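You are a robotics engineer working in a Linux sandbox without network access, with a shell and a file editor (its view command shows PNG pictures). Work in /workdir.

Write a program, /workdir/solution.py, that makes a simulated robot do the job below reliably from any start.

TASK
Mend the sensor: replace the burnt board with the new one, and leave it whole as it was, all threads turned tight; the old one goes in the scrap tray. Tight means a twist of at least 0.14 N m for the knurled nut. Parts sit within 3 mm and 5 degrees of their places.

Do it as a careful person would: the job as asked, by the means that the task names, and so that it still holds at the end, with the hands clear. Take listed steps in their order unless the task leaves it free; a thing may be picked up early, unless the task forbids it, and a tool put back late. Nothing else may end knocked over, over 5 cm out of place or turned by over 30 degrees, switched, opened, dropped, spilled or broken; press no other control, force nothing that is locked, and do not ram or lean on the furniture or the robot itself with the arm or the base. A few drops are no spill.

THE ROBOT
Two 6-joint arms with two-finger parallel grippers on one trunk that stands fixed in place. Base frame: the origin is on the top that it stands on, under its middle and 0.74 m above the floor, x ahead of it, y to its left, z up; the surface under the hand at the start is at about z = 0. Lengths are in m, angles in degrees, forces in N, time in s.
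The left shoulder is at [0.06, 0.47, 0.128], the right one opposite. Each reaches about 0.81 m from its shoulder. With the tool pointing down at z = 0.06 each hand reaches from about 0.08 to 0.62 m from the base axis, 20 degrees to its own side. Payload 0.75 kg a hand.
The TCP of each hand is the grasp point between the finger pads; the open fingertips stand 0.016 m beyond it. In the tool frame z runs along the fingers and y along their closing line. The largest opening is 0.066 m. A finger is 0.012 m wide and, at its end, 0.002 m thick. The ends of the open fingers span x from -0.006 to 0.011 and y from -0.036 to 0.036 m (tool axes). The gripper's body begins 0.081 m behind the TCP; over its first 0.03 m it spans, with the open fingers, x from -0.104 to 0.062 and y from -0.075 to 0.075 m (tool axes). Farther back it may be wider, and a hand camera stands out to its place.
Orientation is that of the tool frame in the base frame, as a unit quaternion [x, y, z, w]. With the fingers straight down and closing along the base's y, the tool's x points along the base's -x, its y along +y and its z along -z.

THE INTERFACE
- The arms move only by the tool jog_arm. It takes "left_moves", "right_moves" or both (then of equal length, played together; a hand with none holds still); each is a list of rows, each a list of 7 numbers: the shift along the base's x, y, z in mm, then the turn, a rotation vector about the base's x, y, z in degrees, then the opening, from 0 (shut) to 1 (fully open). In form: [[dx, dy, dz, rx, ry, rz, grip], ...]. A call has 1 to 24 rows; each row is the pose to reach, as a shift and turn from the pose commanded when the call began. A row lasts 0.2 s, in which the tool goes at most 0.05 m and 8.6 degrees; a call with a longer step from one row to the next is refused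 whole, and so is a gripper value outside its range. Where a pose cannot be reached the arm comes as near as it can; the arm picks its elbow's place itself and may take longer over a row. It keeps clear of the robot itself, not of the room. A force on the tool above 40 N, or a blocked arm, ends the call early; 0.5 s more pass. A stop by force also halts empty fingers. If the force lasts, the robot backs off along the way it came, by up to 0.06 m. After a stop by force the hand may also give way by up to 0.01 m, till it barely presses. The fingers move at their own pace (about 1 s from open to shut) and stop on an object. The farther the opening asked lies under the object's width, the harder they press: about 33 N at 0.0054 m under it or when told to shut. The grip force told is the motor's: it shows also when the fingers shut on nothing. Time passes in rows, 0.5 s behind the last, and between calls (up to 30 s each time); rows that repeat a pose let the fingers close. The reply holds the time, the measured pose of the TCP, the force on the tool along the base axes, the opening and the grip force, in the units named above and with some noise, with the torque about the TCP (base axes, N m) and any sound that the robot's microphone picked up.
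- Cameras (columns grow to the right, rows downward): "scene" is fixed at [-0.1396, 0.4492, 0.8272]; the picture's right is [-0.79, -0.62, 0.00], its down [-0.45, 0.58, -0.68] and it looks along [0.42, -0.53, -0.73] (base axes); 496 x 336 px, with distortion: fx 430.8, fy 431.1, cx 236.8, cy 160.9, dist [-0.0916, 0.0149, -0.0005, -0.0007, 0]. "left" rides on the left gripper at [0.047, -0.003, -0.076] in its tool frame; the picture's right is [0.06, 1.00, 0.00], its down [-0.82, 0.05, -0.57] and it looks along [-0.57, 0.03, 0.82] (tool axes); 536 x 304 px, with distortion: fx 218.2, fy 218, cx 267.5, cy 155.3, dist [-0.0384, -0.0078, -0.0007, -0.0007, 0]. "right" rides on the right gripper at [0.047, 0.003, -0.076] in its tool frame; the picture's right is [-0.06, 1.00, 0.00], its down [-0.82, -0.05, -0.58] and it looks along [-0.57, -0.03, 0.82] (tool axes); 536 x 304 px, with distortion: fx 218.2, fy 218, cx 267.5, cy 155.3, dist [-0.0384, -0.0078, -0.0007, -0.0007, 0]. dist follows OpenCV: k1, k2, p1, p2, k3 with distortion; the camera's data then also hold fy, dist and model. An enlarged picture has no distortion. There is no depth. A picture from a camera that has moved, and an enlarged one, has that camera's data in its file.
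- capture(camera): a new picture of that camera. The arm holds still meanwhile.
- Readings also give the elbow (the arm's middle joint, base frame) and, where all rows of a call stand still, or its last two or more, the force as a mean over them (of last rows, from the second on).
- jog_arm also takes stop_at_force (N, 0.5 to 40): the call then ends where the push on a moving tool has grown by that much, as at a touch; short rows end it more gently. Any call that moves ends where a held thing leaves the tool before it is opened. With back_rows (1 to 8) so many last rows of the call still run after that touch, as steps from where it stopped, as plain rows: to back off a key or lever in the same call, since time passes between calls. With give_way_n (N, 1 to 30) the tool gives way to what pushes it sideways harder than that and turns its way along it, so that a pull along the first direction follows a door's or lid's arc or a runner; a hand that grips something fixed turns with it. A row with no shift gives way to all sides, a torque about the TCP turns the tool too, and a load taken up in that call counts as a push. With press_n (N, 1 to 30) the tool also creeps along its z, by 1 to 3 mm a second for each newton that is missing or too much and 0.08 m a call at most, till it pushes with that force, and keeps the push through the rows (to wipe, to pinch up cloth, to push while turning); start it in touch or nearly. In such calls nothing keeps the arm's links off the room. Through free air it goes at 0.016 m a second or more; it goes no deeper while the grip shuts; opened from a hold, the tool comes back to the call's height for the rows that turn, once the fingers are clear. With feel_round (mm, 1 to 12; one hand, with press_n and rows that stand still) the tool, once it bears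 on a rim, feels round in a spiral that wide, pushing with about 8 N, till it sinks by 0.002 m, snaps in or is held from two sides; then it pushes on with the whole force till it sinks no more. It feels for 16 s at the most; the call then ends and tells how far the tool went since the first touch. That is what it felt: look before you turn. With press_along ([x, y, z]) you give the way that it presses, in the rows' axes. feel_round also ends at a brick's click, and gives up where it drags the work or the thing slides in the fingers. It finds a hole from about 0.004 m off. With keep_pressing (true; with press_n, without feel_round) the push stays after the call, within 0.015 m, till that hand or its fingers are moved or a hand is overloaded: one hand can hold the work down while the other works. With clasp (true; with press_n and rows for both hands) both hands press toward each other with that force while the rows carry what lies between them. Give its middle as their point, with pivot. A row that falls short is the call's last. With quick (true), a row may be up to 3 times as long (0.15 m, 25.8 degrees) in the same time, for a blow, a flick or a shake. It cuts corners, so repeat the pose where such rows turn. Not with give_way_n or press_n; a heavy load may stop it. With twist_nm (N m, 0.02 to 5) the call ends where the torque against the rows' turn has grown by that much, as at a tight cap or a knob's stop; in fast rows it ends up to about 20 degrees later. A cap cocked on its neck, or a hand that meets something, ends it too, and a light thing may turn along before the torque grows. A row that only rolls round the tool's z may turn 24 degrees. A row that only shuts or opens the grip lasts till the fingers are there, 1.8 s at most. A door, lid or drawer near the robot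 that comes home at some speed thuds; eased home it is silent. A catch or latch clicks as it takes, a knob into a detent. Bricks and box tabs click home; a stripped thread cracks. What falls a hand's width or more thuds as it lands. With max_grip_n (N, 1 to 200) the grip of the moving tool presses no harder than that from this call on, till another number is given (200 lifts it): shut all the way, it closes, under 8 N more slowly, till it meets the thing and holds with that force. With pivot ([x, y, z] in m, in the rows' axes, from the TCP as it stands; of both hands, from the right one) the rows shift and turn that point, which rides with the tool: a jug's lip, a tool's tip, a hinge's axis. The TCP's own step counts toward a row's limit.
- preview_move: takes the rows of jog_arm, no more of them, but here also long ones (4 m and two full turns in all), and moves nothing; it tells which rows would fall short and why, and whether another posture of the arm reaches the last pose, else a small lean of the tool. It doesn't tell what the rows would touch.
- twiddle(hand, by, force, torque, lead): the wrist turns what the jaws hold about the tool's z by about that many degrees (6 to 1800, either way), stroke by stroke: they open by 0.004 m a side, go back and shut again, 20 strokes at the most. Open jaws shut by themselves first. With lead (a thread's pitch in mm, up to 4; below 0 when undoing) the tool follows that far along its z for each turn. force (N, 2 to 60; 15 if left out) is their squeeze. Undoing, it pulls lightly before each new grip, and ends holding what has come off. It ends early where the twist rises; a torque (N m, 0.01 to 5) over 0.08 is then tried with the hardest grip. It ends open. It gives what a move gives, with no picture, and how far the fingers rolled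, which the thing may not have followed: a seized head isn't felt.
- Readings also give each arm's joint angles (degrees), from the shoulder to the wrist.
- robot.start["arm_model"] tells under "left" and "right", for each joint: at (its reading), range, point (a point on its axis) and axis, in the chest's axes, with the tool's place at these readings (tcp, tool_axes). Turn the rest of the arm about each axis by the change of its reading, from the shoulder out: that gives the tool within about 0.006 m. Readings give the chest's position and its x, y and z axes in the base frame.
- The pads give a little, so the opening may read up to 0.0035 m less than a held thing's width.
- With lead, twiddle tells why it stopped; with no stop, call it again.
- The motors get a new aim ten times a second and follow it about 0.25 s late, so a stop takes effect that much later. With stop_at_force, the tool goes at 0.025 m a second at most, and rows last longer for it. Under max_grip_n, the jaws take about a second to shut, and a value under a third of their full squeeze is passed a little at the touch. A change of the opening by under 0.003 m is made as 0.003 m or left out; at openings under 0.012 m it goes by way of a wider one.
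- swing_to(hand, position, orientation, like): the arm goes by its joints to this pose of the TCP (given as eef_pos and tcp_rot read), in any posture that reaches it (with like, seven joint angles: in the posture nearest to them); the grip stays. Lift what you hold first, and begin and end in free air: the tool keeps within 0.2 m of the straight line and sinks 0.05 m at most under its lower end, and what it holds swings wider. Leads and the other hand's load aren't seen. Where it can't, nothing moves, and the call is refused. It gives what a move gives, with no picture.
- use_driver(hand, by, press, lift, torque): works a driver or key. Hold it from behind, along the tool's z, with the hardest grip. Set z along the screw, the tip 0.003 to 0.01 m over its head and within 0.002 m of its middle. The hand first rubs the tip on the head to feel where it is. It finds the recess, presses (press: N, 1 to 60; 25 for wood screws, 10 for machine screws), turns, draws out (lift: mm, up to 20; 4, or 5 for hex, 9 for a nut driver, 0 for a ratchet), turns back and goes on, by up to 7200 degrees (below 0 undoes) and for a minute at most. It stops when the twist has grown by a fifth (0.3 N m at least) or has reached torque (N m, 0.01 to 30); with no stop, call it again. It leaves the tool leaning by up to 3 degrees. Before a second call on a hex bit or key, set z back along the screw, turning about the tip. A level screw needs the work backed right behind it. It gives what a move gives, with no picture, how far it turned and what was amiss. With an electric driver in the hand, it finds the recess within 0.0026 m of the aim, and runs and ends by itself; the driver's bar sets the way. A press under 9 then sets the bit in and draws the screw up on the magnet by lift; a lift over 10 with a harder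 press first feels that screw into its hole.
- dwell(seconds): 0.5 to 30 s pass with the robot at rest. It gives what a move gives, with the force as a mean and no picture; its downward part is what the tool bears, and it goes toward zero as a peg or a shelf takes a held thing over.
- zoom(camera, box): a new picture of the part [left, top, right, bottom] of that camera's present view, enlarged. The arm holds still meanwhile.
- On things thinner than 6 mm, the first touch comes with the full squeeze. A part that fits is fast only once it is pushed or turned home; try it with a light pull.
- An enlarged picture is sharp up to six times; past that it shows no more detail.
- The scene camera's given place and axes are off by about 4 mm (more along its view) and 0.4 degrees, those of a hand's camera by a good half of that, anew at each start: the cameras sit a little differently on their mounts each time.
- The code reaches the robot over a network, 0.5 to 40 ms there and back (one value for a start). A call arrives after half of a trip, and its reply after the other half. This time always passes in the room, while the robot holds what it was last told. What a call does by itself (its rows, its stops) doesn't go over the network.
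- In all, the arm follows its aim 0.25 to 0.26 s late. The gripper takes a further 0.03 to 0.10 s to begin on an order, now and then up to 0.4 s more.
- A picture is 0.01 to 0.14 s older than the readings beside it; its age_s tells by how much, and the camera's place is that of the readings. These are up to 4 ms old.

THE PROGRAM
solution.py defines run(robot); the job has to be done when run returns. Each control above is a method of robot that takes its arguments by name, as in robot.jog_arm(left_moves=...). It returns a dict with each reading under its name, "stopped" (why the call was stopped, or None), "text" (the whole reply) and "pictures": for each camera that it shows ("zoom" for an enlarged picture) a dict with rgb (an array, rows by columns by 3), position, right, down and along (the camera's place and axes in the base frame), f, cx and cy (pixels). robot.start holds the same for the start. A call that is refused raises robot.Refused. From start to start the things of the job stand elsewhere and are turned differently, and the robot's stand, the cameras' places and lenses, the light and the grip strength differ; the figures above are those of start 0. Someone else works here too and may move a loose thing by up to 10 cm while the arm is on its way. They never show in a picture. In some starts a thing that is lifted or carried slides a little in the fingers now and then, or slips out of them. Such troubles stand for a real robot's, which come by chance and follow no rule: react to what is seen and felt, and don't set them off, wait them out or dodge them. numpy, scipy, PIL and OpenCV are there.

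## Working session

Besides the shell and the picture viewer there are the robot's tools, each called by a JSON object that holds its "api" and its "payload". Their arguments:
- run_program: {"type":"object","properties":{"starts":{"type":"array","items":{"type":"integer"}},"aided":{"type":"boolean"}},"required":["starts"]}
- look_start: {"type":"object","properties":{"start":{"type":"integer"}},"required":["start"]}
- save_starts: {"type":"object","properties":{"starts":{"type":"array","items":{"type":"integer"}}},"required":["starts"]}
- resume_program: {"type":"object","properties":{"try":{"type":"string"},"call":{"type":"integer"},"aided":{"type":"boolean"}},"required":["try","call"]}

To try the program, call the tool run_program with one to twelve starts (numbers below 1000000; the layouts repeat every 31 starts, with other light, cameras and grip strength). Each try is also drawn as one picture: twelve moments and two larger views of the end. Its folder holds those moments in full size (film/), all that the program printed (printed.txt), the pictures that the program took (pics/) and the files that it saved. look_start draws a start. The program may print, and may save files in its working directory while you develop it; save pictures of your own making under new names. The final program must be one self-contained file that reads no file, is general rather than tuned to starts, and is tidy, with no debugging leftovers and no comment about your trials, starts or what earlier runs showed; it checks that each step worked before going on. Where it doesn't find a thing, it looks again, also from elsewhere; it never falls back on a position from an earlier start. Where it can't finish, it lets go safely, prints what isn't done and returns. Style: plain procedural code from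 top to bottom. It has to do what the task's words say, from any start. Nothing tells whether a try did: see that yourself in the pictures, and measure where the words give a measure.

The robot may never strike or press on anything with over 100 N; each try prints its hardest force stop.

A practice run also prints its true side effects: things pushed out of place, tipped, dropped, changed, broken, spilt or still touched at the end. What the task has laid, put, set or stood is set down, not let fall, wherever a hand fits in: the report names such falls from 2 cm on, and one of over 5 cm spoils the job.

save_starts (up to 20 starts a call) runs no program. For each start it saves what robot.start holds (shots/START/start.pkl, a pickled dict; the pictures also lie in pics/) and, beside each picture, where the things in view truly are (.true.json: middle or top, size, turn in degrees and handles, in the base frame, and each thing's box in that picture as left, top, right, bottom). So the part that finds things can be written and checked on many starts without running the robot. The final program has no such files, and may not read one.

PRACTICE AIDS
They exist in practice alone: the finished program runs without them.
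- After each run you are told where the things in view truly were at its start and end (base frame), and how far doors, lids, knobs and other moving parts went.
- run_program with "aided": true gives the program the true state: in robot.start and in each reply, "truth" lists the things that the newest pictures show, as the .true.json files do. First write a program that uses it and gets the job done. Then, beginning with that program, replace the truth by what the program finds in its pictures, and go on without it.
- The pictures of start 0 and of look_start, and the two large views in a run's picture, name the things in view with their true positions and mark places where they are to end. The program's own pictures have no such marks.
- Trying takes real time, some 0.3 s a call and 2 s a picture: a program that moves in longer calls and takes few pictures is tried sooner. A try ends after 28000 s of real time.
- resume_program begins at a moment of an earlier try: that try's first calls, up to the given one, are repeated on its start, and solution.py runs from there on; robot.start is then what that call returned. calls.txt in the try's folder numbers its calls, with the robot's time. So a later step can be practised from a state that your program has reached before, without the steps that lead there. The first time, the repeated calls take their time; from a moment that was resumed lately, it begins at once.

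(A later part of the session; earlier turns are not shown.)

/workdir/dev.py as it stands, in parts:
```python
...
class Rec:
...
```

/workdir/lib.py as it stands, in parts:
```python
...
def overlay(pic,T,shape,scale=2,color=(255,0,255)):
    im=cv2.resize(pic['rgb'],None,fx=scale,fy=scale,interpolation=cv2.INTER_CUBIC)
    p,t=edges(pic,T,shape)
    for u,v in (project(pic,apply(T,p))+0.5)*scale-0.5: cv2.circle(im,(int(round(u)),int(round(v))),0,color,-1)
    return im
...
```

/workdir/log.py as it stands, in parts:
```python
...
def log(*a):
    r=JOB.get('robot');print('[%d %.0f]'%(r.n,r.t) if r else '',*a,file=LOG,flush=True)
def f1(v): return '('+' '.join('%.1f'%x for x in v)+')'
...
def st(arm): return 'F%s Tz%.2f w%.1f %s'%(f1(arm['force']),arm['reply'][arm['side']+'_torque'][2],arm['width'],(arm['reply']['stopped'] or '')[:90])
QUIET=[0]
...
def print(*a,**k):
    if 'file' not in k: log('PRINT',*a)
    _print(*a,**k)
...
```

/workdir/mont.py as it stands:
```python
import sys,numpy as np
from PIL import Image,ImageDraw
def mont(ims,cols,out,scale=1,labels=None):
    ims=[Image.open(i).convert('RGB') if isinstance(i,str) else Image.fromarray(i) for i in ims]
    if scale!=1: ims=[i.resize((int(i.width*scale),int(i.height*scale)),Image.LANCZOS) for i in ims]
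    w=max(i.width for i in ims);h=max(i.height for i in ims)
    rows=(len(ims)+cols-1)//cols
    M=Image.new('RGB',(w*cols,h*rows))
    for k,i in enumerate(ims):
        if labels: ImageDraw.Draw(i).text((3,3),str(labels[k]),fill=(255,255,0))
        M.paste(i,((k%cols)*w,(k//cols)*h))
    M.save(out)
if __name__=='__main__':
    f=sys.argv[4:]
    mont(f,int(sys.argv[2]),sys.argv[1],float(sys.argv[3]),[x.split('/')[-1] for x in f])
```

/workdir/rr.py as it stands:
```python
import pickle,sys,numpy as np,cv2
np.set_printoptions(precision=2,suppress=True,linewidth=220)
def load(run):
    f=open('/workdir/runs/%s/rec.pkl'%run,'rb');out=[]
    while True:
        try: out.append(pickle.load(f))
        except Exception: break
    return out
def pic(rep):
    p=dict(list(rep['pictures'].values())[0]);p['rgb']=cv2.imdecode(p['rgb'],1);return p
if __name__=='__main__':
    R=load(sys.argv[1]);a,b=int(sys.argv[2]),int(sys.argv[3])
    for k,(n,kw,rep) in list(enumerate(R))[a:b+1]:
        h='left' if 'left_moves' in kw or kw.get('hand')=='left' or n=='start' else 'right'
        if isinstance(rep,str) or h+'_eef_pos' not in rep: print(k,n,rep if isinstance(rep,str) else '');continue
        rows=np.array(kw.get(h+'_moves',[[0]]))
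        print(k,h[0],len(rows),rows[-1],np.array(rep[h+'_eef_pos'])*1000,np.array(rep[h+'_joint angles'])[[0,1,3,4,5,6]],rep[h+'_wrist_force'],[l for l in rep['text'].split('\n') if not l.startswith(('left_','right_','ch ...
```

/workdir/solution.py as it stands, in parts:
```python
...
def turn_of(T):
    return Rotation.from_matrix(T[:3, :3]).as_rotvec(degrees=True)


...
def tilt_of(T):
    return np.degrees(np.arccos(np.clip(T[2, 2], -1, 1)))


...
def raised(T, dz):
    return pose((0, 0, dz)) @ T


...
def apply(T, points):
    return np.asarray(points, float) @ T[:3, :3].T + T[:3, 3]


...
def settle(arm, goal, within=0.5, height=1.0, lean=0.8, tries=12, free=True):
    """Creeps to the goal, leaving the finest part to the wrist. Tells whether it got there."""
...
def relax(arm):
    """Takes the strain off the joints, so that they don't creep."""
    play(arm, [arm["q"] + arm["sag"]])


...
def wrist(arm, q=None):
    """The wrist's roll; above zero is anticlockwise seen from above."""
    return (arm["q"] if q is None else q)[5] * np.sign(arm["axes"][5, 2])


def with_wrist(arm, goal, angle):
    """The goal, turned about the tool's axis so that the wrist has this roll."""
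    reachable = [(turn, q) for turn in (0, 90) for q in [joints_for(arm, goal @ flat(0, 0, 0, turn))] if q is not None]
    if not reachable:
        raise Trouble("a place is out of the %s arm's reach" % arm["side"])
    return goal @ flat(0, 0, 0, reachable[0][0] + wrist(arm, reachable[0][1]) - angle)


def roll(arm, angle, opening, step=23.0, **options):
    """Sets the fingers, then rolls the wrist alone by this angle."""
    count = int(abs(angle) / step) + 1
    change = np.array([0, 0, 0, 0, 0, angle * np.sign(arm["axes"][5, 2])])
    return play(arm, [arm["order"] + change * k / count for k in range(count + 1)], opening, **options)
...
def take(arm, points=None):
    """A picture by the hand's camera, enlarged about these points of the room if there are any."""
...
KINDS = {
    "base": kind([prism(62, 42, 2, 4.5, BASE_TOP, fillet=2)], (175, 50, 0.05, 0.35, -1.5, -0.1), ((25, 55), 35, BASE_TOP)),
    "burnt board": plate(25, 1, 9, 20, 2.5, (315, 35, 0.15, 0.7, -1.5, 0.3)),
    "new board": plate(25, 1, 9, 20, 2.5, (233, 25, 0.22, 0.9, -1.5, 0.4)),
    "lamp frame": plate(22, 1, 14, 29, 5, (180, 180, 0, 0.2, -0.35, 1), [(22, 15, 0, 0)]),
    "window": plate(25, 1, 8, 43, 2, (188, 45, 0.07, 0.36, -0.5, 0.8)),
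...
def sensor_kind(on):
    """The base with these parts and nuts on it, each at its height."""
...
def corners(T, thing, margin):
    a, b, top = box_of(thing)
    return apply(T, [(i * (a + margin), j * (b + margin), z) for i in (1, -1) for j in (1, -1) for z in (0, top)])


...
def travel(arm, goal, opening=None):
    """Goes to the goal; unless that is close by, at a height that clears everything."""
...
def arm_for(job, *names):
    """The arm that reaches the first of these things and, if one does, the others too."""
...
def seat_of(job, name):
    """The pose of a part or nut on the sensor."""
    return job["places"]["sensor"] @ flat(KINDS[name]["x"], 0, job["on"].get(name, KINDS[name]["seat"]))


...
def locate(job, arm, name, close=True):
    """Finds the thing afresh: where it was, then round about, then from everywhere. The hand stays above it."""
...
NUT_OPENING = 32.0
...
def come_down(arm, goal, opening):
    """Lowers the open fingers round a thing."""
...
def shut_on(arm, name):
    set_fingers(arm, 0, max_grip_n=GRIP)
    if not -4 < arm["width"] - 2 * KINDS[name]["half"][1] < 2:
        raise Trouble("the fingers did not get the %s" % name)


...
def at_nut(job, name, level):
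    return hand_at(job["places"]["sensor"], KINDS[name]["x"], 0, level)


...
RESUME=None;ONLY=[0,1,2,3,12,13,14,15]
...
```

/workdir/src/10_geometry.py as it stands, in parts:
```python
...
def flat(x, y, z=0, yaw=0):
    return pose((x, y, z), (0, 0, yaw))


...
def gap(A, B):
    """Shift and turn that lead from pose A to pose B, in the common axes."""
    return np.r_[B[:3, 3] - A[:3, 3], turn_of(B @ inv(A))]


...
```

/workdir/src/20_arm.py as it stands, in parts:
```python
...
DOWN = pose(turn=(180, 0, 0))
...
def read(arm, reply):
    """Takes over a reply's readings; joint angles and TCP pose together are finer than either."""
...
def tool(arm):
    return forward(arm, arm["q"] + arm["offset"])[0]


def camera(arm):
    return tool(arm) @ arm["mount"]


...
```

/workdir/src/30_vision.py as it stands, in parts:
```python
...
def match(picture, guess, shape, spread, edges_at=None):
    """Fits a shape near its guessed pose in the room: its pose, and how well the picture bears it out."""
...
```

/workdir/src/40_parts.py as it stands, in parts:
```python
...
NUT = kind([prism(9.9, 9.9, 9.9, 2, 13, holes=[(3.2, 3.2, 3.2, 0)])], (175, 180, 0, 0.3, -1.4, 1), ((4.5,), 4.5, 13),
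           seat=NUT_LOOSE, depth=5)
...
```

View /workdir/m.png

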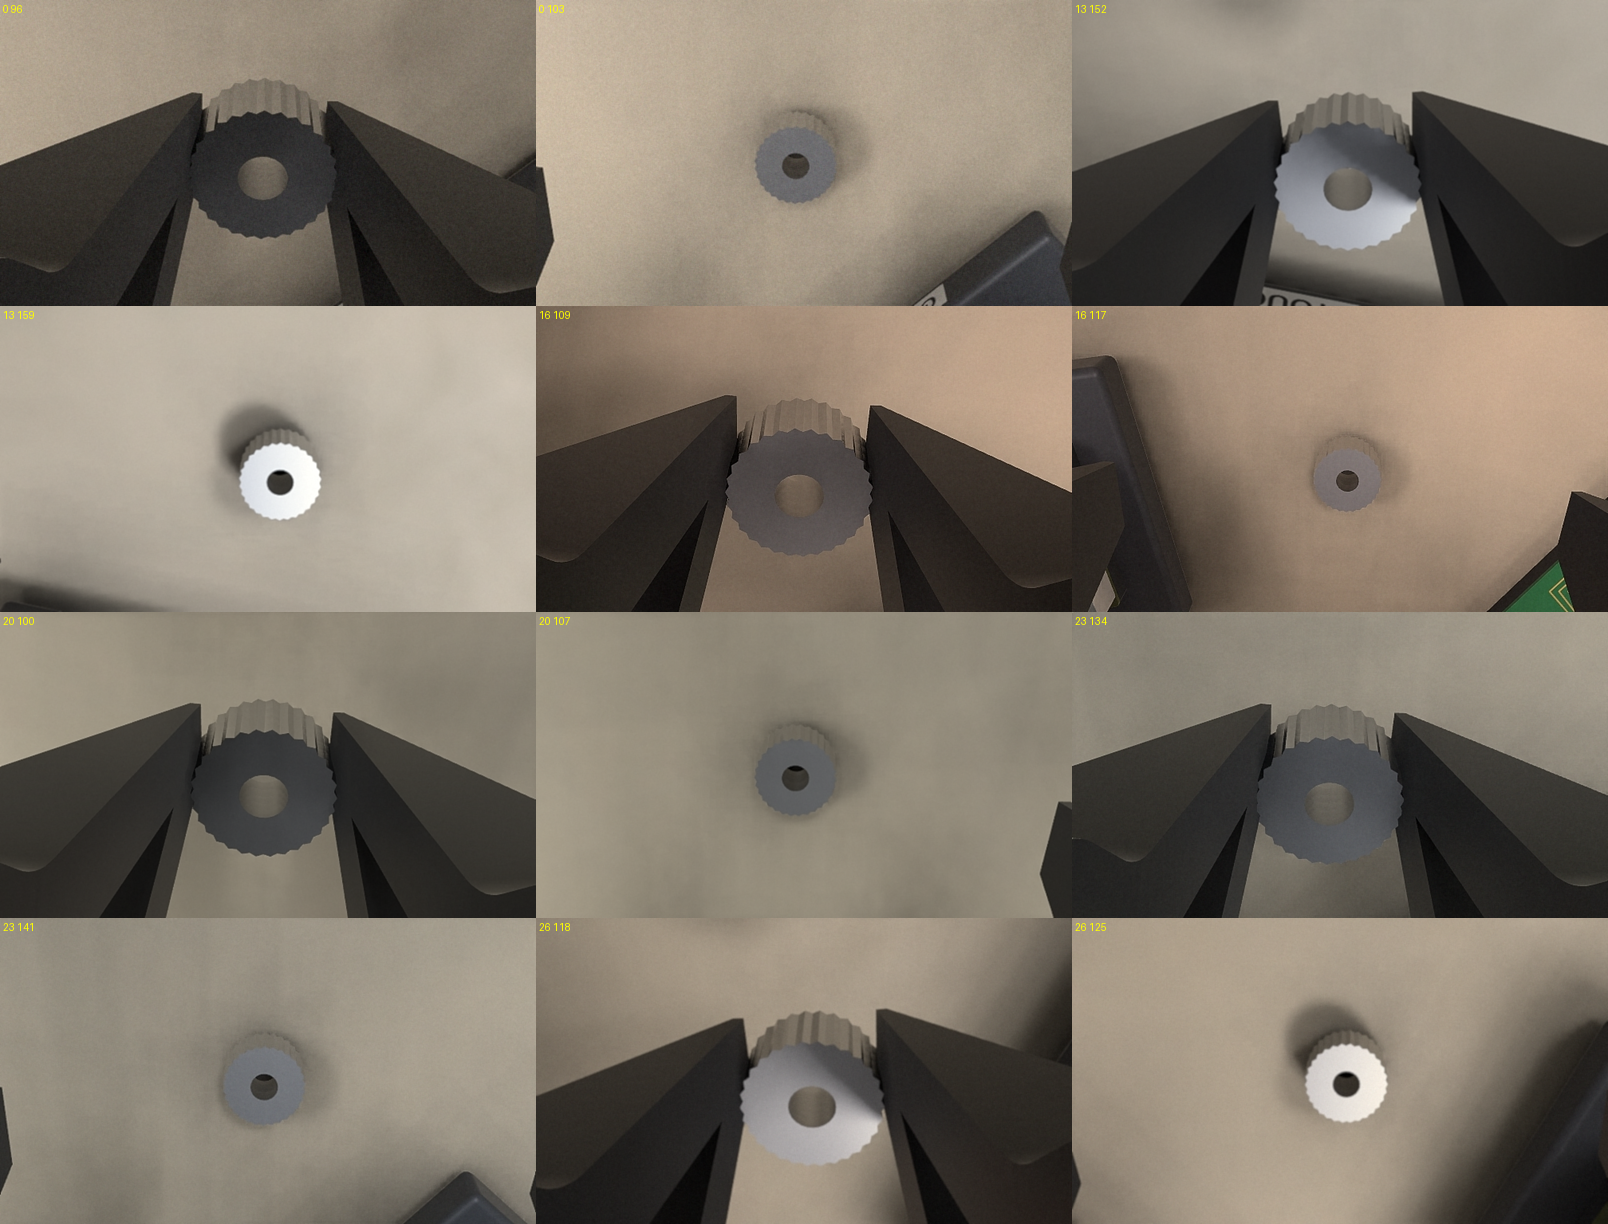

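```bash
cd /workdir; cat >> lib.py <<'E'
def job_of(run,k=1):
    f=sorted(glob.glob('/workdir/runs/%s/job%d_*.pkl'%(run,k)))[0]
    return pickle.load(open(f,'rb'))[1]
def pics_of(run,k=1,job=None):
    job=job or job_of(run,k);out={}
    for n,(name,kw,rep) in enumerate(rr.load(run)):
        if isinstance(rep,str): continue
        for arm in job['arms']:
            if arm['side']+'_eef_pos' in rep: read(arm,rep)
        if name in('zoom','capture'):
            arm=job['arms'][kw['camera']=='right']
            p=rr.pic(rep);p.update(pose=camera(arm),q=arm['q'],mount=arm['mount'],width=arm['width'],held=None,tool=tool(arm),truth=rep.get('truth'),table=arm['table'],side=arm['side']);out[n]=p
    return job,out
def shrunk(p,k):
    q={a:b for a,b in p.items() if a not in('maps','colours')}
    q['rgb']=cv2.resize(p['rgb'],None,fx=k,fy=k,interpolation=cv2.INTER_AREA);q['f']=p['f']*k;q['cx']=(p['cx']+.5)*k-.5;q['cy']=(p['cy']+.5)*k-.5
    if 'fy' in q:q['fy']=p['fy']*k
    return q
E
cat > v9.py <<'E'
from lib import *
ims=[]
for s in (0,2,4,8,13,14,16,20,23,26):
    job,P=pics_of(f'016_start{s}')
    L=[l for l in open(f'runs/016_start{s}/log.txt')]
    for l in [l for l in L if ' grasp ' in l and l.count('(')==4][:3]:
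        n=int(l[1:].split()[0]);p=dict(P[n],of_held=True)
        guess=p['tool']@DOWN@flat(0,0,-20)
        out=[]
        for k in (1,.6,.45,.33):
            q=shrunk(p,k);f=match(q,guess,NUT['shape'],(2,0.7,2,1.5,2.5,0.02))
            out.append('%.2f %s'%(f['score'],gap(guess,f['pose'])[:0].tolist() or gap(np.eye(4),inv(guess)@f['pose']@flat(0,0,13))[:5].round(1)))
            if k==.45: ims.append(overlay(q,f['seen'],NUT['shape'],4)[50:450,280:700])
        print(s,n,*out)
mont(ims[:15],5,'m.png',0.8)
E
python3 v9.py
```

```text
0 96 0.50 [ 0.5 -0.2 12.8 -0.2 -0.3] 0.65 [ 0.5 -0.2 12.9 -0.1 -0.1] 0.74 [ 0.4 -0.2 12.8 -0.1  0. ] 0.80 [ 0.4 -0.2 12.6  0.   0. ]
0 168 0.34 [-0.9 -0.3 12.3 -0.2  0.3] 0.49 [-0.8 -0.2 12.3 -0.2  0.4] 0.55 [-0.9 -0.2 12.2 -0.2  0.1] 0.59 [-0.9 -0.2 12.3 -0.1  0.1]
2 102 0.51 [-1.3  0.  12.9  0.1  1.2] 0.58 [-1.4 -0.  13.   0.2  0.7] 0.65 [-1.4  0.  12.8 -0.   0.7] 0.65 [-1.4  0.1 12.8 -0.1  0.8]
2 153 0.50 [-2.7 -0.2 11.9  0.5  0.7] 0.58 [-2.6 -0.2 12.   0.4  0.7] 0.62 [-2.6 -0.1 12.1  0.1  0.7] 0.61 [-2.6 -0.1 12.1 -0.1  0.6]
4 130 0.59 [-0.7 -0.2 12.4  0.2  1.1] 0.68 [-0.8 -0.2 12.5 -0.   0.4] 0.72 [-0.8 -0.2 12.4  0.   0.2] 0.75 [-0.9 -0.2 12.3  0.   0.1]
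4 201 0.46 [-4.   0.2 11.4 -0.1  1.3] 0.58 [-4.1  0.2 11.4 -0.2  0.6] 0.62 [-4.1  0.1 11.4  0.2  0.6] 0.68 [-4.1  0.1 11.4  0.1  0.3]
8 103 0.53 [-1.1  0.1 13.4 -0.8  0.9] 0.67 [-1.1 -0.2 13.4  0.2  0.2] 0.75 [-1.1 -0.2 13.3 -0.1  0.3] 0.79 [-1.2 -0.1 13.2 -0.1  0.3]
8 170 0.50 [-0.7 -0.1 12.5 -0.6  1.4] 0.56 [-0.7 -0.1 12.6 -0.3  1. ] 0.60 [-0.7 -0.1 12.6 -0.1  0.9] 0.67 [-0.8 -0.2 12.5  0.1  0.7]
13 152 0.54 [-1.9  0.2 12.  -0.3  0.6] 0.64 [-1.9  0.1 11.9 -0.1  1.1] 0.69 [-2.   0.1 11.9 -0.1  1. ] 0.70 [-2.   0.1 11.9 -0.1  0.9]
13 215 0.46 [-5.1  0.  12.   0.2 -1.3] 0.49 [-4.6 -0.  13.2 -0.1 -0.2] 0.53 [-4.4 -0.1 13.6 -0.1  0.2] 0.53 [-4.2 -0.1 14.   0.   0.2]
13 307 0.62 [ 0.8  0.  12.   0.2  0.4] 0.67 [ 0.7  0.1 11.8  0.4  0.7] 0.75 [ 0.7  0.1 11.7  0.5  0.8] 0.82 [ 0.7  0.1 11.7  0.4  0.7]
14 102 0.62 [-1.4  0.  12.3  0.8  0.3] 0.68 [-1.6  0.2 12.1  0.1  0.2] 0.72 [-1.6  0.2 12.  -0.1  0.5] 0.75 [-1.6  0.2 12.  -0.   0.4]
14 157 0.53 [ 0.5  0.3 11.5 -0.5  0.8] 0.58 [ 0.5  0.2 11.5 -0.3  0.6] 0.61 [ 0.4  0.2 11.3 -0.3  0.6] 0.61 [ 0.4  0.2 11.3 -0.4  0.6]
16 109 0.34 [-1.8 -0.1 12.3 -0.   1.4] 0.51 [-1.7 -0.1 12.5  0.1  1.4] 0.54 [-1.7 -0.1 12.5 -0.   1.3] 0.56 [-1.8 -0.1 12.5  0.   1. ]
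16 164 0.43 [-1.5 -0.  12.5  0.5  0.7] 0.59 [-1.6  0.1 12.5 -0.6  0.5] 0.64 [-1.7  0.  12.3 -0.3  0.4] 0.71 [-1.8  0.  12.2 -0.2  0.3]
16 362 0.53 [-2.  -0.  10.7 -0.6  0.8] 0.67 [-1.8 -0.2 10.8 -0.2  0.8] 0.71 [-1.9 -0.1 10.7 -0.2  0.8] 0.73 [-1.9 -0.2 10.8 -0.1  0.3]
20 100 0.56 [-1.3 -0.1 11.9 -0.   0.9] 0.65 [-1.3 -0.2 11.7  0.1  1.1] 0.70 [-1.3 -0.1 11.7  0.1  1. ] 0.74 [-1.4 -0.1 11.6  0.1  0.9]
20 165 0.47 [-2.  -0.1 12.4 -0.2  0.7] 0.54 [-1.9 -0.2 12.6  0.3  1. ] 0.54 [-1.9 -0.2 12.6  0.2  0.8] 0.55 [-1.9 -0.2 12.6  0.1  0.7]
20 392 0.46 [-0.7 -0.3 11.   0.3  1.3] 0.53 [-0.8 -0.2 10.9  0.5  1.1] 0.59 [-0.8 -0.2 10.9  0.4  0.9] 0.62 [-0.8 -0.2 10.9  0.2  0.6]
23 134 0.36 [-1.3  0.  13.6  0.3  0.7] 0.51 [-1.4 -0.1 13.6  0.3  0.2] 0.57 [-1.4 -0.1 13.7  0.   0. ] 0.56 [-1.4 -0.  13.6 -0.1 -0.1]
23 188 0.43 [-1.5  0.1 11.9 -0.5  0.4] 0.53 [-1.6 -0.1 11.8 -0.1  0.2] 0.57 [-1.7 -0.1 11.6  0.   0. ] 0.61 [-1.6 -0.1 11.7  0.  -0.1]
23 291 0.34 [-1.6  0.2 11.4 -0.6  1.2] 0.40 [-1.6 -0.  11.3 -0.1  1.3] 0.43 [-1.7 -0.  11.2 -0.   1.4] 0.46 [-1.6 -0.  11.3  0.1  1.2]
26 118 0.55 [-2.2  0.1 12.  -0.2  0.4] 0.68 [-2.3  0.2 11.7 -0.5  0.4] 0.73 [-2.4  0.2 11.6 -0.7  0.4] 0.75 [-2.3  0.2 11.6 -0.7  0.3]
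26 171 0.43 [-0.9  0.2 13.9 -0.1  0.4] 0.53 [-0.9  0.2 14.1 -0.1  0. ] 0.53 [-0.9  0.2 14.  -0.2  0.1] 0.50 [-0.9  0.2 13.9 -0.2  0.3]
26 371 0.54 [-0.5 -0.  11.6  0.   0.9] 0.62 [-0.7  0.2 11.3 -0.5  0.8] 0.68 [-0.7  0.1 11.2 -0.3  0.8] 0.65 [-0.8  0.1 11.2 -0.2  0.6]
```

View /workdir/m.png

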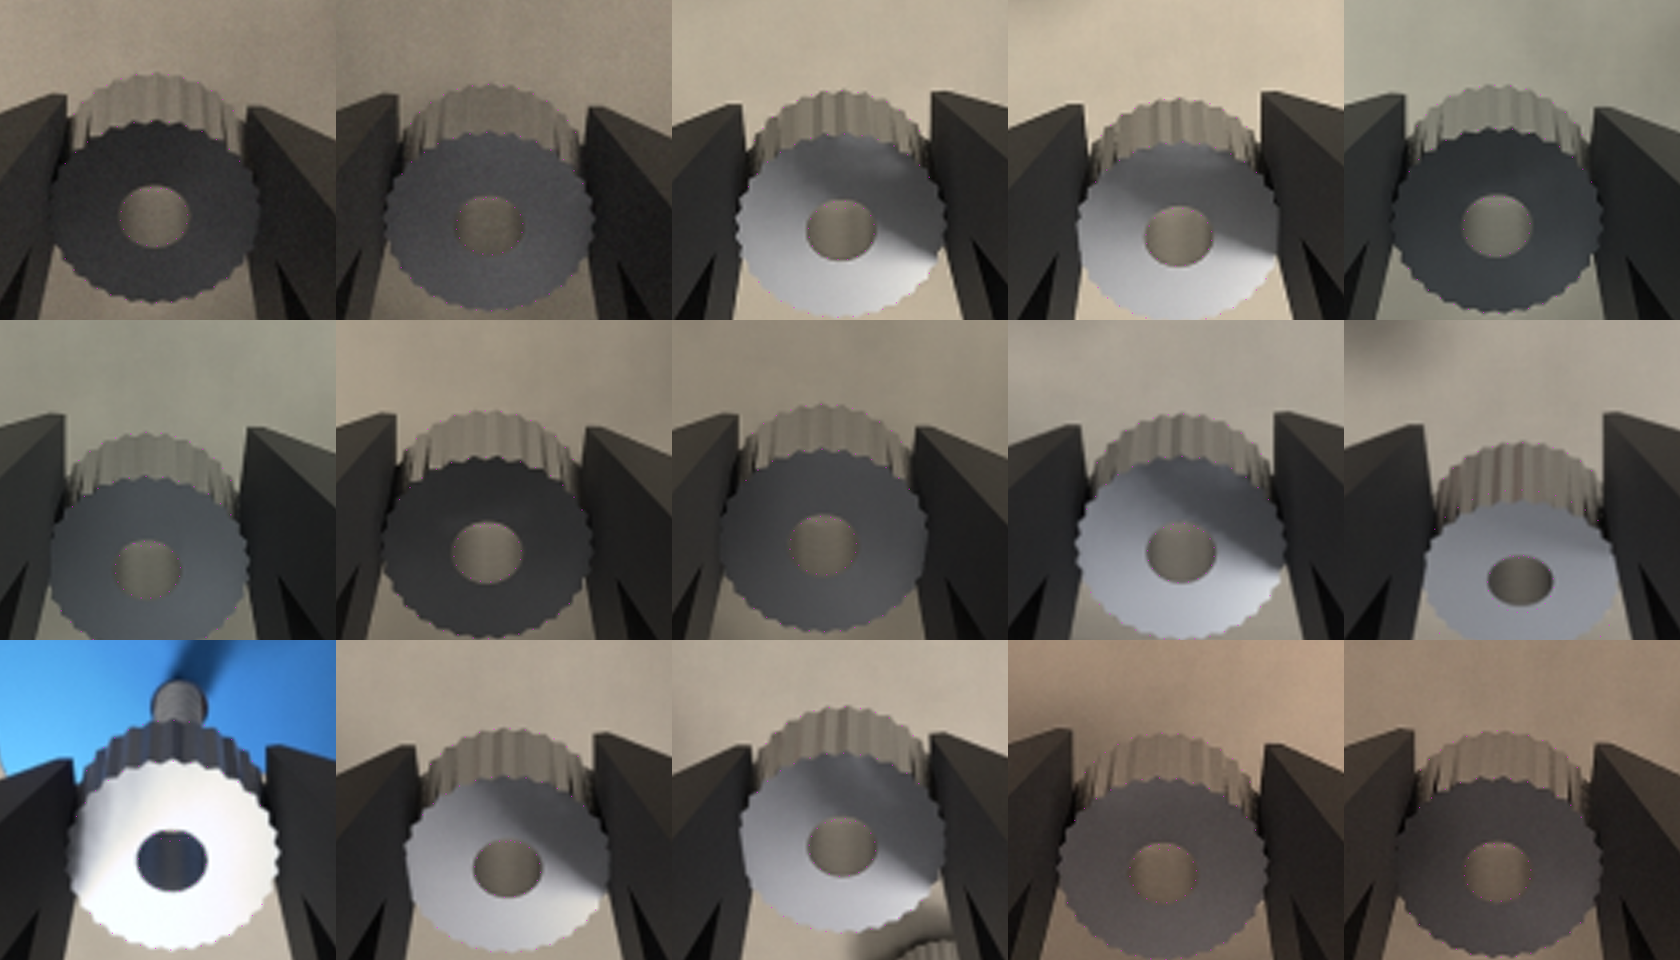

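```bash
cd /workdir; ls runs/016_start{0,13,16,4}/job1_*; cat > exp1.py <<'E'
def resume(robot,path):
    robot=Rec(robot)
    k,job=pickle.load(open('/workdir/runs/'+path,'rb'));job['robot']=robot
    for a in job['arms']: a['robot']=robot;read(a,robot.start)
    job['arm']=job['arms'][job['arm']];JOB.update(job)
    return job
def nutlook(job,arm,name,tag):
    S=job['places']['sensor'];N=seat_of(job,name)
    pic=take(arm,corners(N,NUT,22))
    QUIET[0]=1
    f=match(pic,S,sensor_kind(job['on'])['shape'],(1.5,1.5,1.5,0.8,0.8,1))
    g=match(pic,N,NUT['shape'],(1.5,1.5,1.5,0.8,0.8,0.02))
    T=tool(arm)@DOWN
    log(tag,'wr%.0f'%wrist(arm),'S %.2f n%d'%(f['score'],f['points']),f1(apply(inv(T)@f['pose'],(KINDS[name]['x'],0,job['on'][name]+13))),f1(turn_of(inv(T)@f['pose'])[:0]),'N %.2f'%g['score'],f1(apply(inv(T)@g['pose'],(0,0,13))),'room',f1(apply(f['pose'],(KINDS[name]['x'],0,80))),'tilt %.1f'%tilt_of(f['pose']),'tcp',f1(T[:3,3]),st(arm))
def run(robot):
    job=resume(robot,RESUME);name='near nut'
    arm=arm_for(job,'sensor');locate(job,arm,'sensor')
    goal=with_wrist(arm,at_nut(job,name,75),-165)
    travel(arm,with_wrist(arm,raised(goal,22),wrist(arm)),NUT_OPENING);roll(arm,-165-wrist(arm),NUT_OPENING);come_down(arm,goal,NUT_OPENING)
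    for k in range(5):
        nutlook(job,arm,name,'open')
        roll(arm,82.5*(k<4)-330*(k==4),NUT_OPENING)
    for s,dx in enumerate((0,1.5,3,-1.5)):
        settle(arm,with_wrist(arm,at_nut(job,name,75),-165)@flat(-dx,0),0.7,1,1.2,6);relax(arm)
        nutlook(job,arm,name,'dx%.1f'%dx)
        shut_on(arm,name)
        nutlook(job,arm,name,'shut')
        for k in range(2):
            roll(arm,165,0);job['on'][name]+=165/360
            nutlook(job,arm,name,'rolled')
        roll(arm,-330,NUT_OPENING)
E
cat > mkx.sh <<'E'
#!/bin/bash
cd /workdir; (cat src/*.py dev.py; echo "RESUME=${2:-None};ONLY=None"; cat log.py $1) > solution.py; python3 -m py_compile solution.py && echo ok
E
chmod +x mkx.sh; ./mkx.sh exp1.py "'016_start13/job1_56.pkl'"
```

```text
runs/016_start0/job1_53.pkl
runs/016_start13/job1_56.pkl
runs/016_start16/job1_54.pkl
runs/016_start4/job1_53.pkl
ok
```

{"api": "resume_program", "payload": {"try": "016_start13", "call": 56, "aided": true}}

```text
start 13: the program ran to its end; ended at 173 s after 80 calls; force stops 0; side effects: none; picture: runs/017_start13/film.png
truly, at the start (base frame, m): sensor base middle [0.288, -0.07, 0.041], turned -45.0 degrees; board middle [0.248, 0.208, 0.008], turned -85.0 degrees; lamp frame middle [0.288, -0.07, 0.036], turned -45.0 degrees; acrylic window middle [0.288, -0.07, 0.047], turned -45.0 degrees; gel carrier middle [0.288, -0.07, 0.06], turned -45.0 degrees; sensor bezel middle [0.288, -0.07, 0.063], turned -45.0 degrees; knurled nut middle [0.261, -0.043, 0.073], turned -45.0 degrees; knurled nut middle [0.315, -0.097, 0.073], turned -45.0 degrees; burnt board middle [0.288, -0.07, 0.028], turned -45.0 degrees; scrap top [0.279, -0.331, 0.004], turned -78.0 degrees; touch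 sensor leaflet middle [0.505, -0.049, 0.133], turned -82.0 degrees; scrap tray middle [0.279, -0.331, 0.013], turned -78.0 degrees; backdrop cloth middle [0.274, 0.408, 0.02], its own corners [[0.173, 0.483, 0.005], [0.219, 0.387, 0.001], [0.324, 0.317, 0.001], [0.314, 0.528, 0.001]], 28% lying open
truly, at the end (base frame, m): sensor base middle [0.283, -0.07, 0.041], turned -41.0 degrees; board middle [0.248, 0.208, 0.008], turned -85.0 degrees; lamp frame middle [0.283, -0.07, 0.036], turned -41.0 degrees; acrylic window middle [0.283, -0.07, 0.047], turned -41.0 degrees; gel carrier middle [0.283, -0.07, 0.06], turned -41.0 degrees; sensor bezel middle [0.283, -0.07, 0.063], turned -41.0 degrees; knurled nut middle [0.255, -0.046, 0.077], turned -168.0 degrees; knurled nut middle [0.312, -0.095, 0.073], turned -41.0 degrees; burnt board middle [0.283, -0.07, 0.028], turned -41.0 degrees; scrap top [0.279, -0.331, 0.004], turned -78.0 degrees; touch sensor leaflet middle [0.505, -0.049, 0.133], turned -82.0 degrees; backdrop cloth middle [0.274, 0.408, 0.02], its own corners [[0.173, 0.483, 0.005], [0.219, 0.387, 0.001], [0.324, 0.317, 0.001], [0.314, 0.528, 0.001]], 28% lying open; scrap tray middle [0.279, -0.331, 0.013], turned -78.0 degrees
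```

```bash
cd /workdir; grep -e wr -e settle runs/017_start13/log.txt | grep -v roll\ | cut -c1-200; python3 - <<'E'
import rr
from mont import mont
R=rr.load('017_start13')
ims=[rr.pic(r[2])['rgb'] for r in R if r[0]=='zoom']
mont(ims[2:11],3,'m.png',0.7)
E
```

```text
[12 96]   settle True (0.6 -0.9 -1.2 -1.0 -0.1 0.0)
[16 100]   settle True (0.3 0.0 -0.6 -0.3 -0.1 -0.0)
[18 100] open wr-165 S 0.83 n386 (-1.2 0.7 -10.4) () N 0.54 (-1.0 0.8 -10.0) room (264.4 -41.6 79.4) tilt 0.4 tcp (265.2 -40.6 89.8) F(2.9 4.8 1.2) Tz-0.02 w32.0 
[20 102] open wr-83 S 0.82 n342 (-0.9 0.7 -9.7) () N 0.58 (-0.6 0.5 -9.0) room (265.0 -41.8 79.0) tilt 0.6 tcp (264.2 -40.9 88.7) F(0.6 1.1 -0.9) Tz-0.01 w32.0 
[22 104] open wr-0 S 0.81 n365 (-0.6 0.8 -6.4) () N 0.57 (-0.8 0.8 -6.5) room (264.4 -41.4 79.9) tilt 0.7 tcp (263.4 -41.7 86.3) F(3.3 5.6 -2.2) Tz-0.03 w32.0 
[24 106] open wr82 S 0.82 n310 (-0.1 1.7 -7.1) () N 0.60 (0.0 1.7 -6.9) room (264.1 -41.0 79.4) tilt 0.2 tcp (263.3 -42.4 86.5) F(0.6 1.6 -1.5) Tz-0.01 w32.0 
[26 108] open wr165 S 0.80 n328 (1.8 1.1 -8.3) () N 0.53 (1.7 1.1 -8.3) room (264.4 -41.5 79.6) tilt 0.5 tcp (264.0 -43.5 87.9) F(0.3 1.0 -1.3) Tz-0.02 w32.0 
[33 117]   settle False (-0.4 0.5 1.7 0.4 -0.4 0.1)
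[35 118] dx0.0 wr-165 S 0.84 n393 (-1.5 -0.5 -13.6) () N 0.58 (-1.3 -0.5 -13.0) room (264.4 -41.7 79.3) tilt 0.3 tcp (264.0 -40.3 92.8) F(2.1 4.1 0.5) Tz0.02 w32.0 
[37 119] shut wr-165 S 0.82 n328 (-1.3 0.1 -13.5) () N 0.46 (-1.2 0.2 -13.2) room (264.4 -41.7 79.3) tilt 0.4 tcp (264.7 -40.5 92.8) F(3.0 6.1 0.0) Tz-0.03 w18.4 
[39 122] rolled wr-0 S 0.84 n325 (-1.0 0.3 -12.7) () N 0.61 (-1.2 0.3 -13.0) room (264.6 -41.4 79.9) tilt 0.2 tcp (263.8 -42.2 93.0) F(1.0 4.5 3.7) Tz-0.02 w18.0 
[41 125] rolled wr164 S 0.84 n269 (-1.7 0.2 -12.9) () N 0.57 (-1.7 0.2 -13.0) room (262.3 -42.6 79.9) tilt 0.5 tcp (263.5 -41.5 93.7) F(-1.4 -0.3 0.0) Tz-0.06 w17.6 
[45 131]   settle True (-0.4 0.1 -0.9 0.6 -0.5 0.1)
[47 132] dx1.5 wr-165 S 0.84 n384 (0.1 1.3 -9.0) () N 0.63 (0.4 1.4 -8.3) room (262.4 -42.7 79.2) tilt 0.3 tcp (263.6 -43.0 89.1) F(2.8 6.3 -0.5) Tz-0.01 w31.6 
[49 134] shut wr-165 S 0.83 n319 (1.1 0.0 -7.8) () N 0.55 (1.2 0.1 -7.5) room (262.3 -42.7 79.4) tilt 0.3 tcp (262.1 -43.8 88.1) F(2.4 6.3 -0.6) Tz0.02 w18.0 
[51 136] rolled wr-0 S 0.84 n294 (1.2 -0.0 -7.9) () N 0.58 (1.0 0.3 -8.0) room (261.0 -43.1 79.3) tilt 1.2 tcp (261.4 -42.1 88.6) F(1.8 6.4 0.7) Tz-0.05 w17.6 
[53 139] rolled wr164 S 0.85 n274 (1.4 0.1 -7.2) () N 0.54 (1.4 0.1 -7.2) room (260.9 -43.3 80.1) tilt 0.6 tcp (260.0 -44.5 89.1) F(-3.6 -6.6 -0.6) Tz-0.02 w17.6 
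[56 145]   settle True (0.2 0.6 0.4 0.5 -0.7 -0.2)
[58 146] dx3.0 wr-165 S 0.83 n389 (-0.6 3.5 -10.5) () N 0.60 (-0.3 3.5 -9.8) room (260.6 -43.5 79.2) tilt 0.3 tcp (264.0 -43.6 91.6) F(1.3 1.9 -2.3) Tz0.04 w31.6 
[60 147] shut wr-165 S 0.85 n327 (-0.6 0.0 -10.5) () N 0.60 (-0.4 0.1 -10.2) room (260.7 -43.5 79.5) tilt 0.3 tcp (260.7 -43.0 91.9) F(-2.0 -1.3 -0.1) Tz0.07 w18.8 
[62 150] rolled wr-1 S 0.85 n294 (-0.4 0.2 -9.8) () N 0.66 (-0.8 0.2 -10.6) room (261.2 -43.4 80.1) tilt 0.3 tcp (260.8 -43.8 92.2) F(3.9 7.2 3.8) Tz-0.07 w18.4 
[64 152] rolled wr164 S 0.83 n281 (-0.3 0.1 -9.7) () N 0.55 (-0.1 0.1 -9.3) room (261.0 -43.3 80.1) tilt 0.2 tcp (261.2 -43.2 92.5) F(-1.9 -0.1 -0.5) Tz0.01 w18.4 
[71 161]   settle False (-0.4 0.3 -0.5 1.3 -0.9 0.0)
[73 162] dx-1.5 wr-165 S 0.86 n363 (-4.5 2.9 -7.7) () N 0.70 (-4.0 2.9 -6.8) room (260.5 -43.5 79.3) tilt 0.3 tcp (264.0 -39.7 89.9) F(2.0 6.6 -0.4) Tz0.01 w31.6 
[75 164] shut wr-165 S 0.86 n301 (-4.7 0.2 -7.6) () N 0.61 (-4.5 0.3 -7.2) room (260.8 -43.5 79.3) tilt 0.4 tcp (261.7 -39.1 89.8) F(2.8 6.3 -0.2) Tz-0.01 w17.6 
[77 166] rolled wr-1 S 0.87 n275 (-4.5 0.4 -6.8) () N 0.68 (-5.3 0.4 -8.1) room (263.2 -40.8 81.5) tilt 2.0 tcp (260.9 -44.7 91.4) F(-2.0 -4.8 9.1) Tz-0.07 w17.6 
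[79 169] rolled wr164 S 0.65 n284 (-4.9 -1.9 -7.1) () N 0.64 (-4.7 0.3 -6.7) room (259.5 -44.9 79.9) tilt 2.0 tcp (261.3 -40.2 90.8) F(-1.5 -3.4 -0.5) Tz-0.04 w17.6 
```

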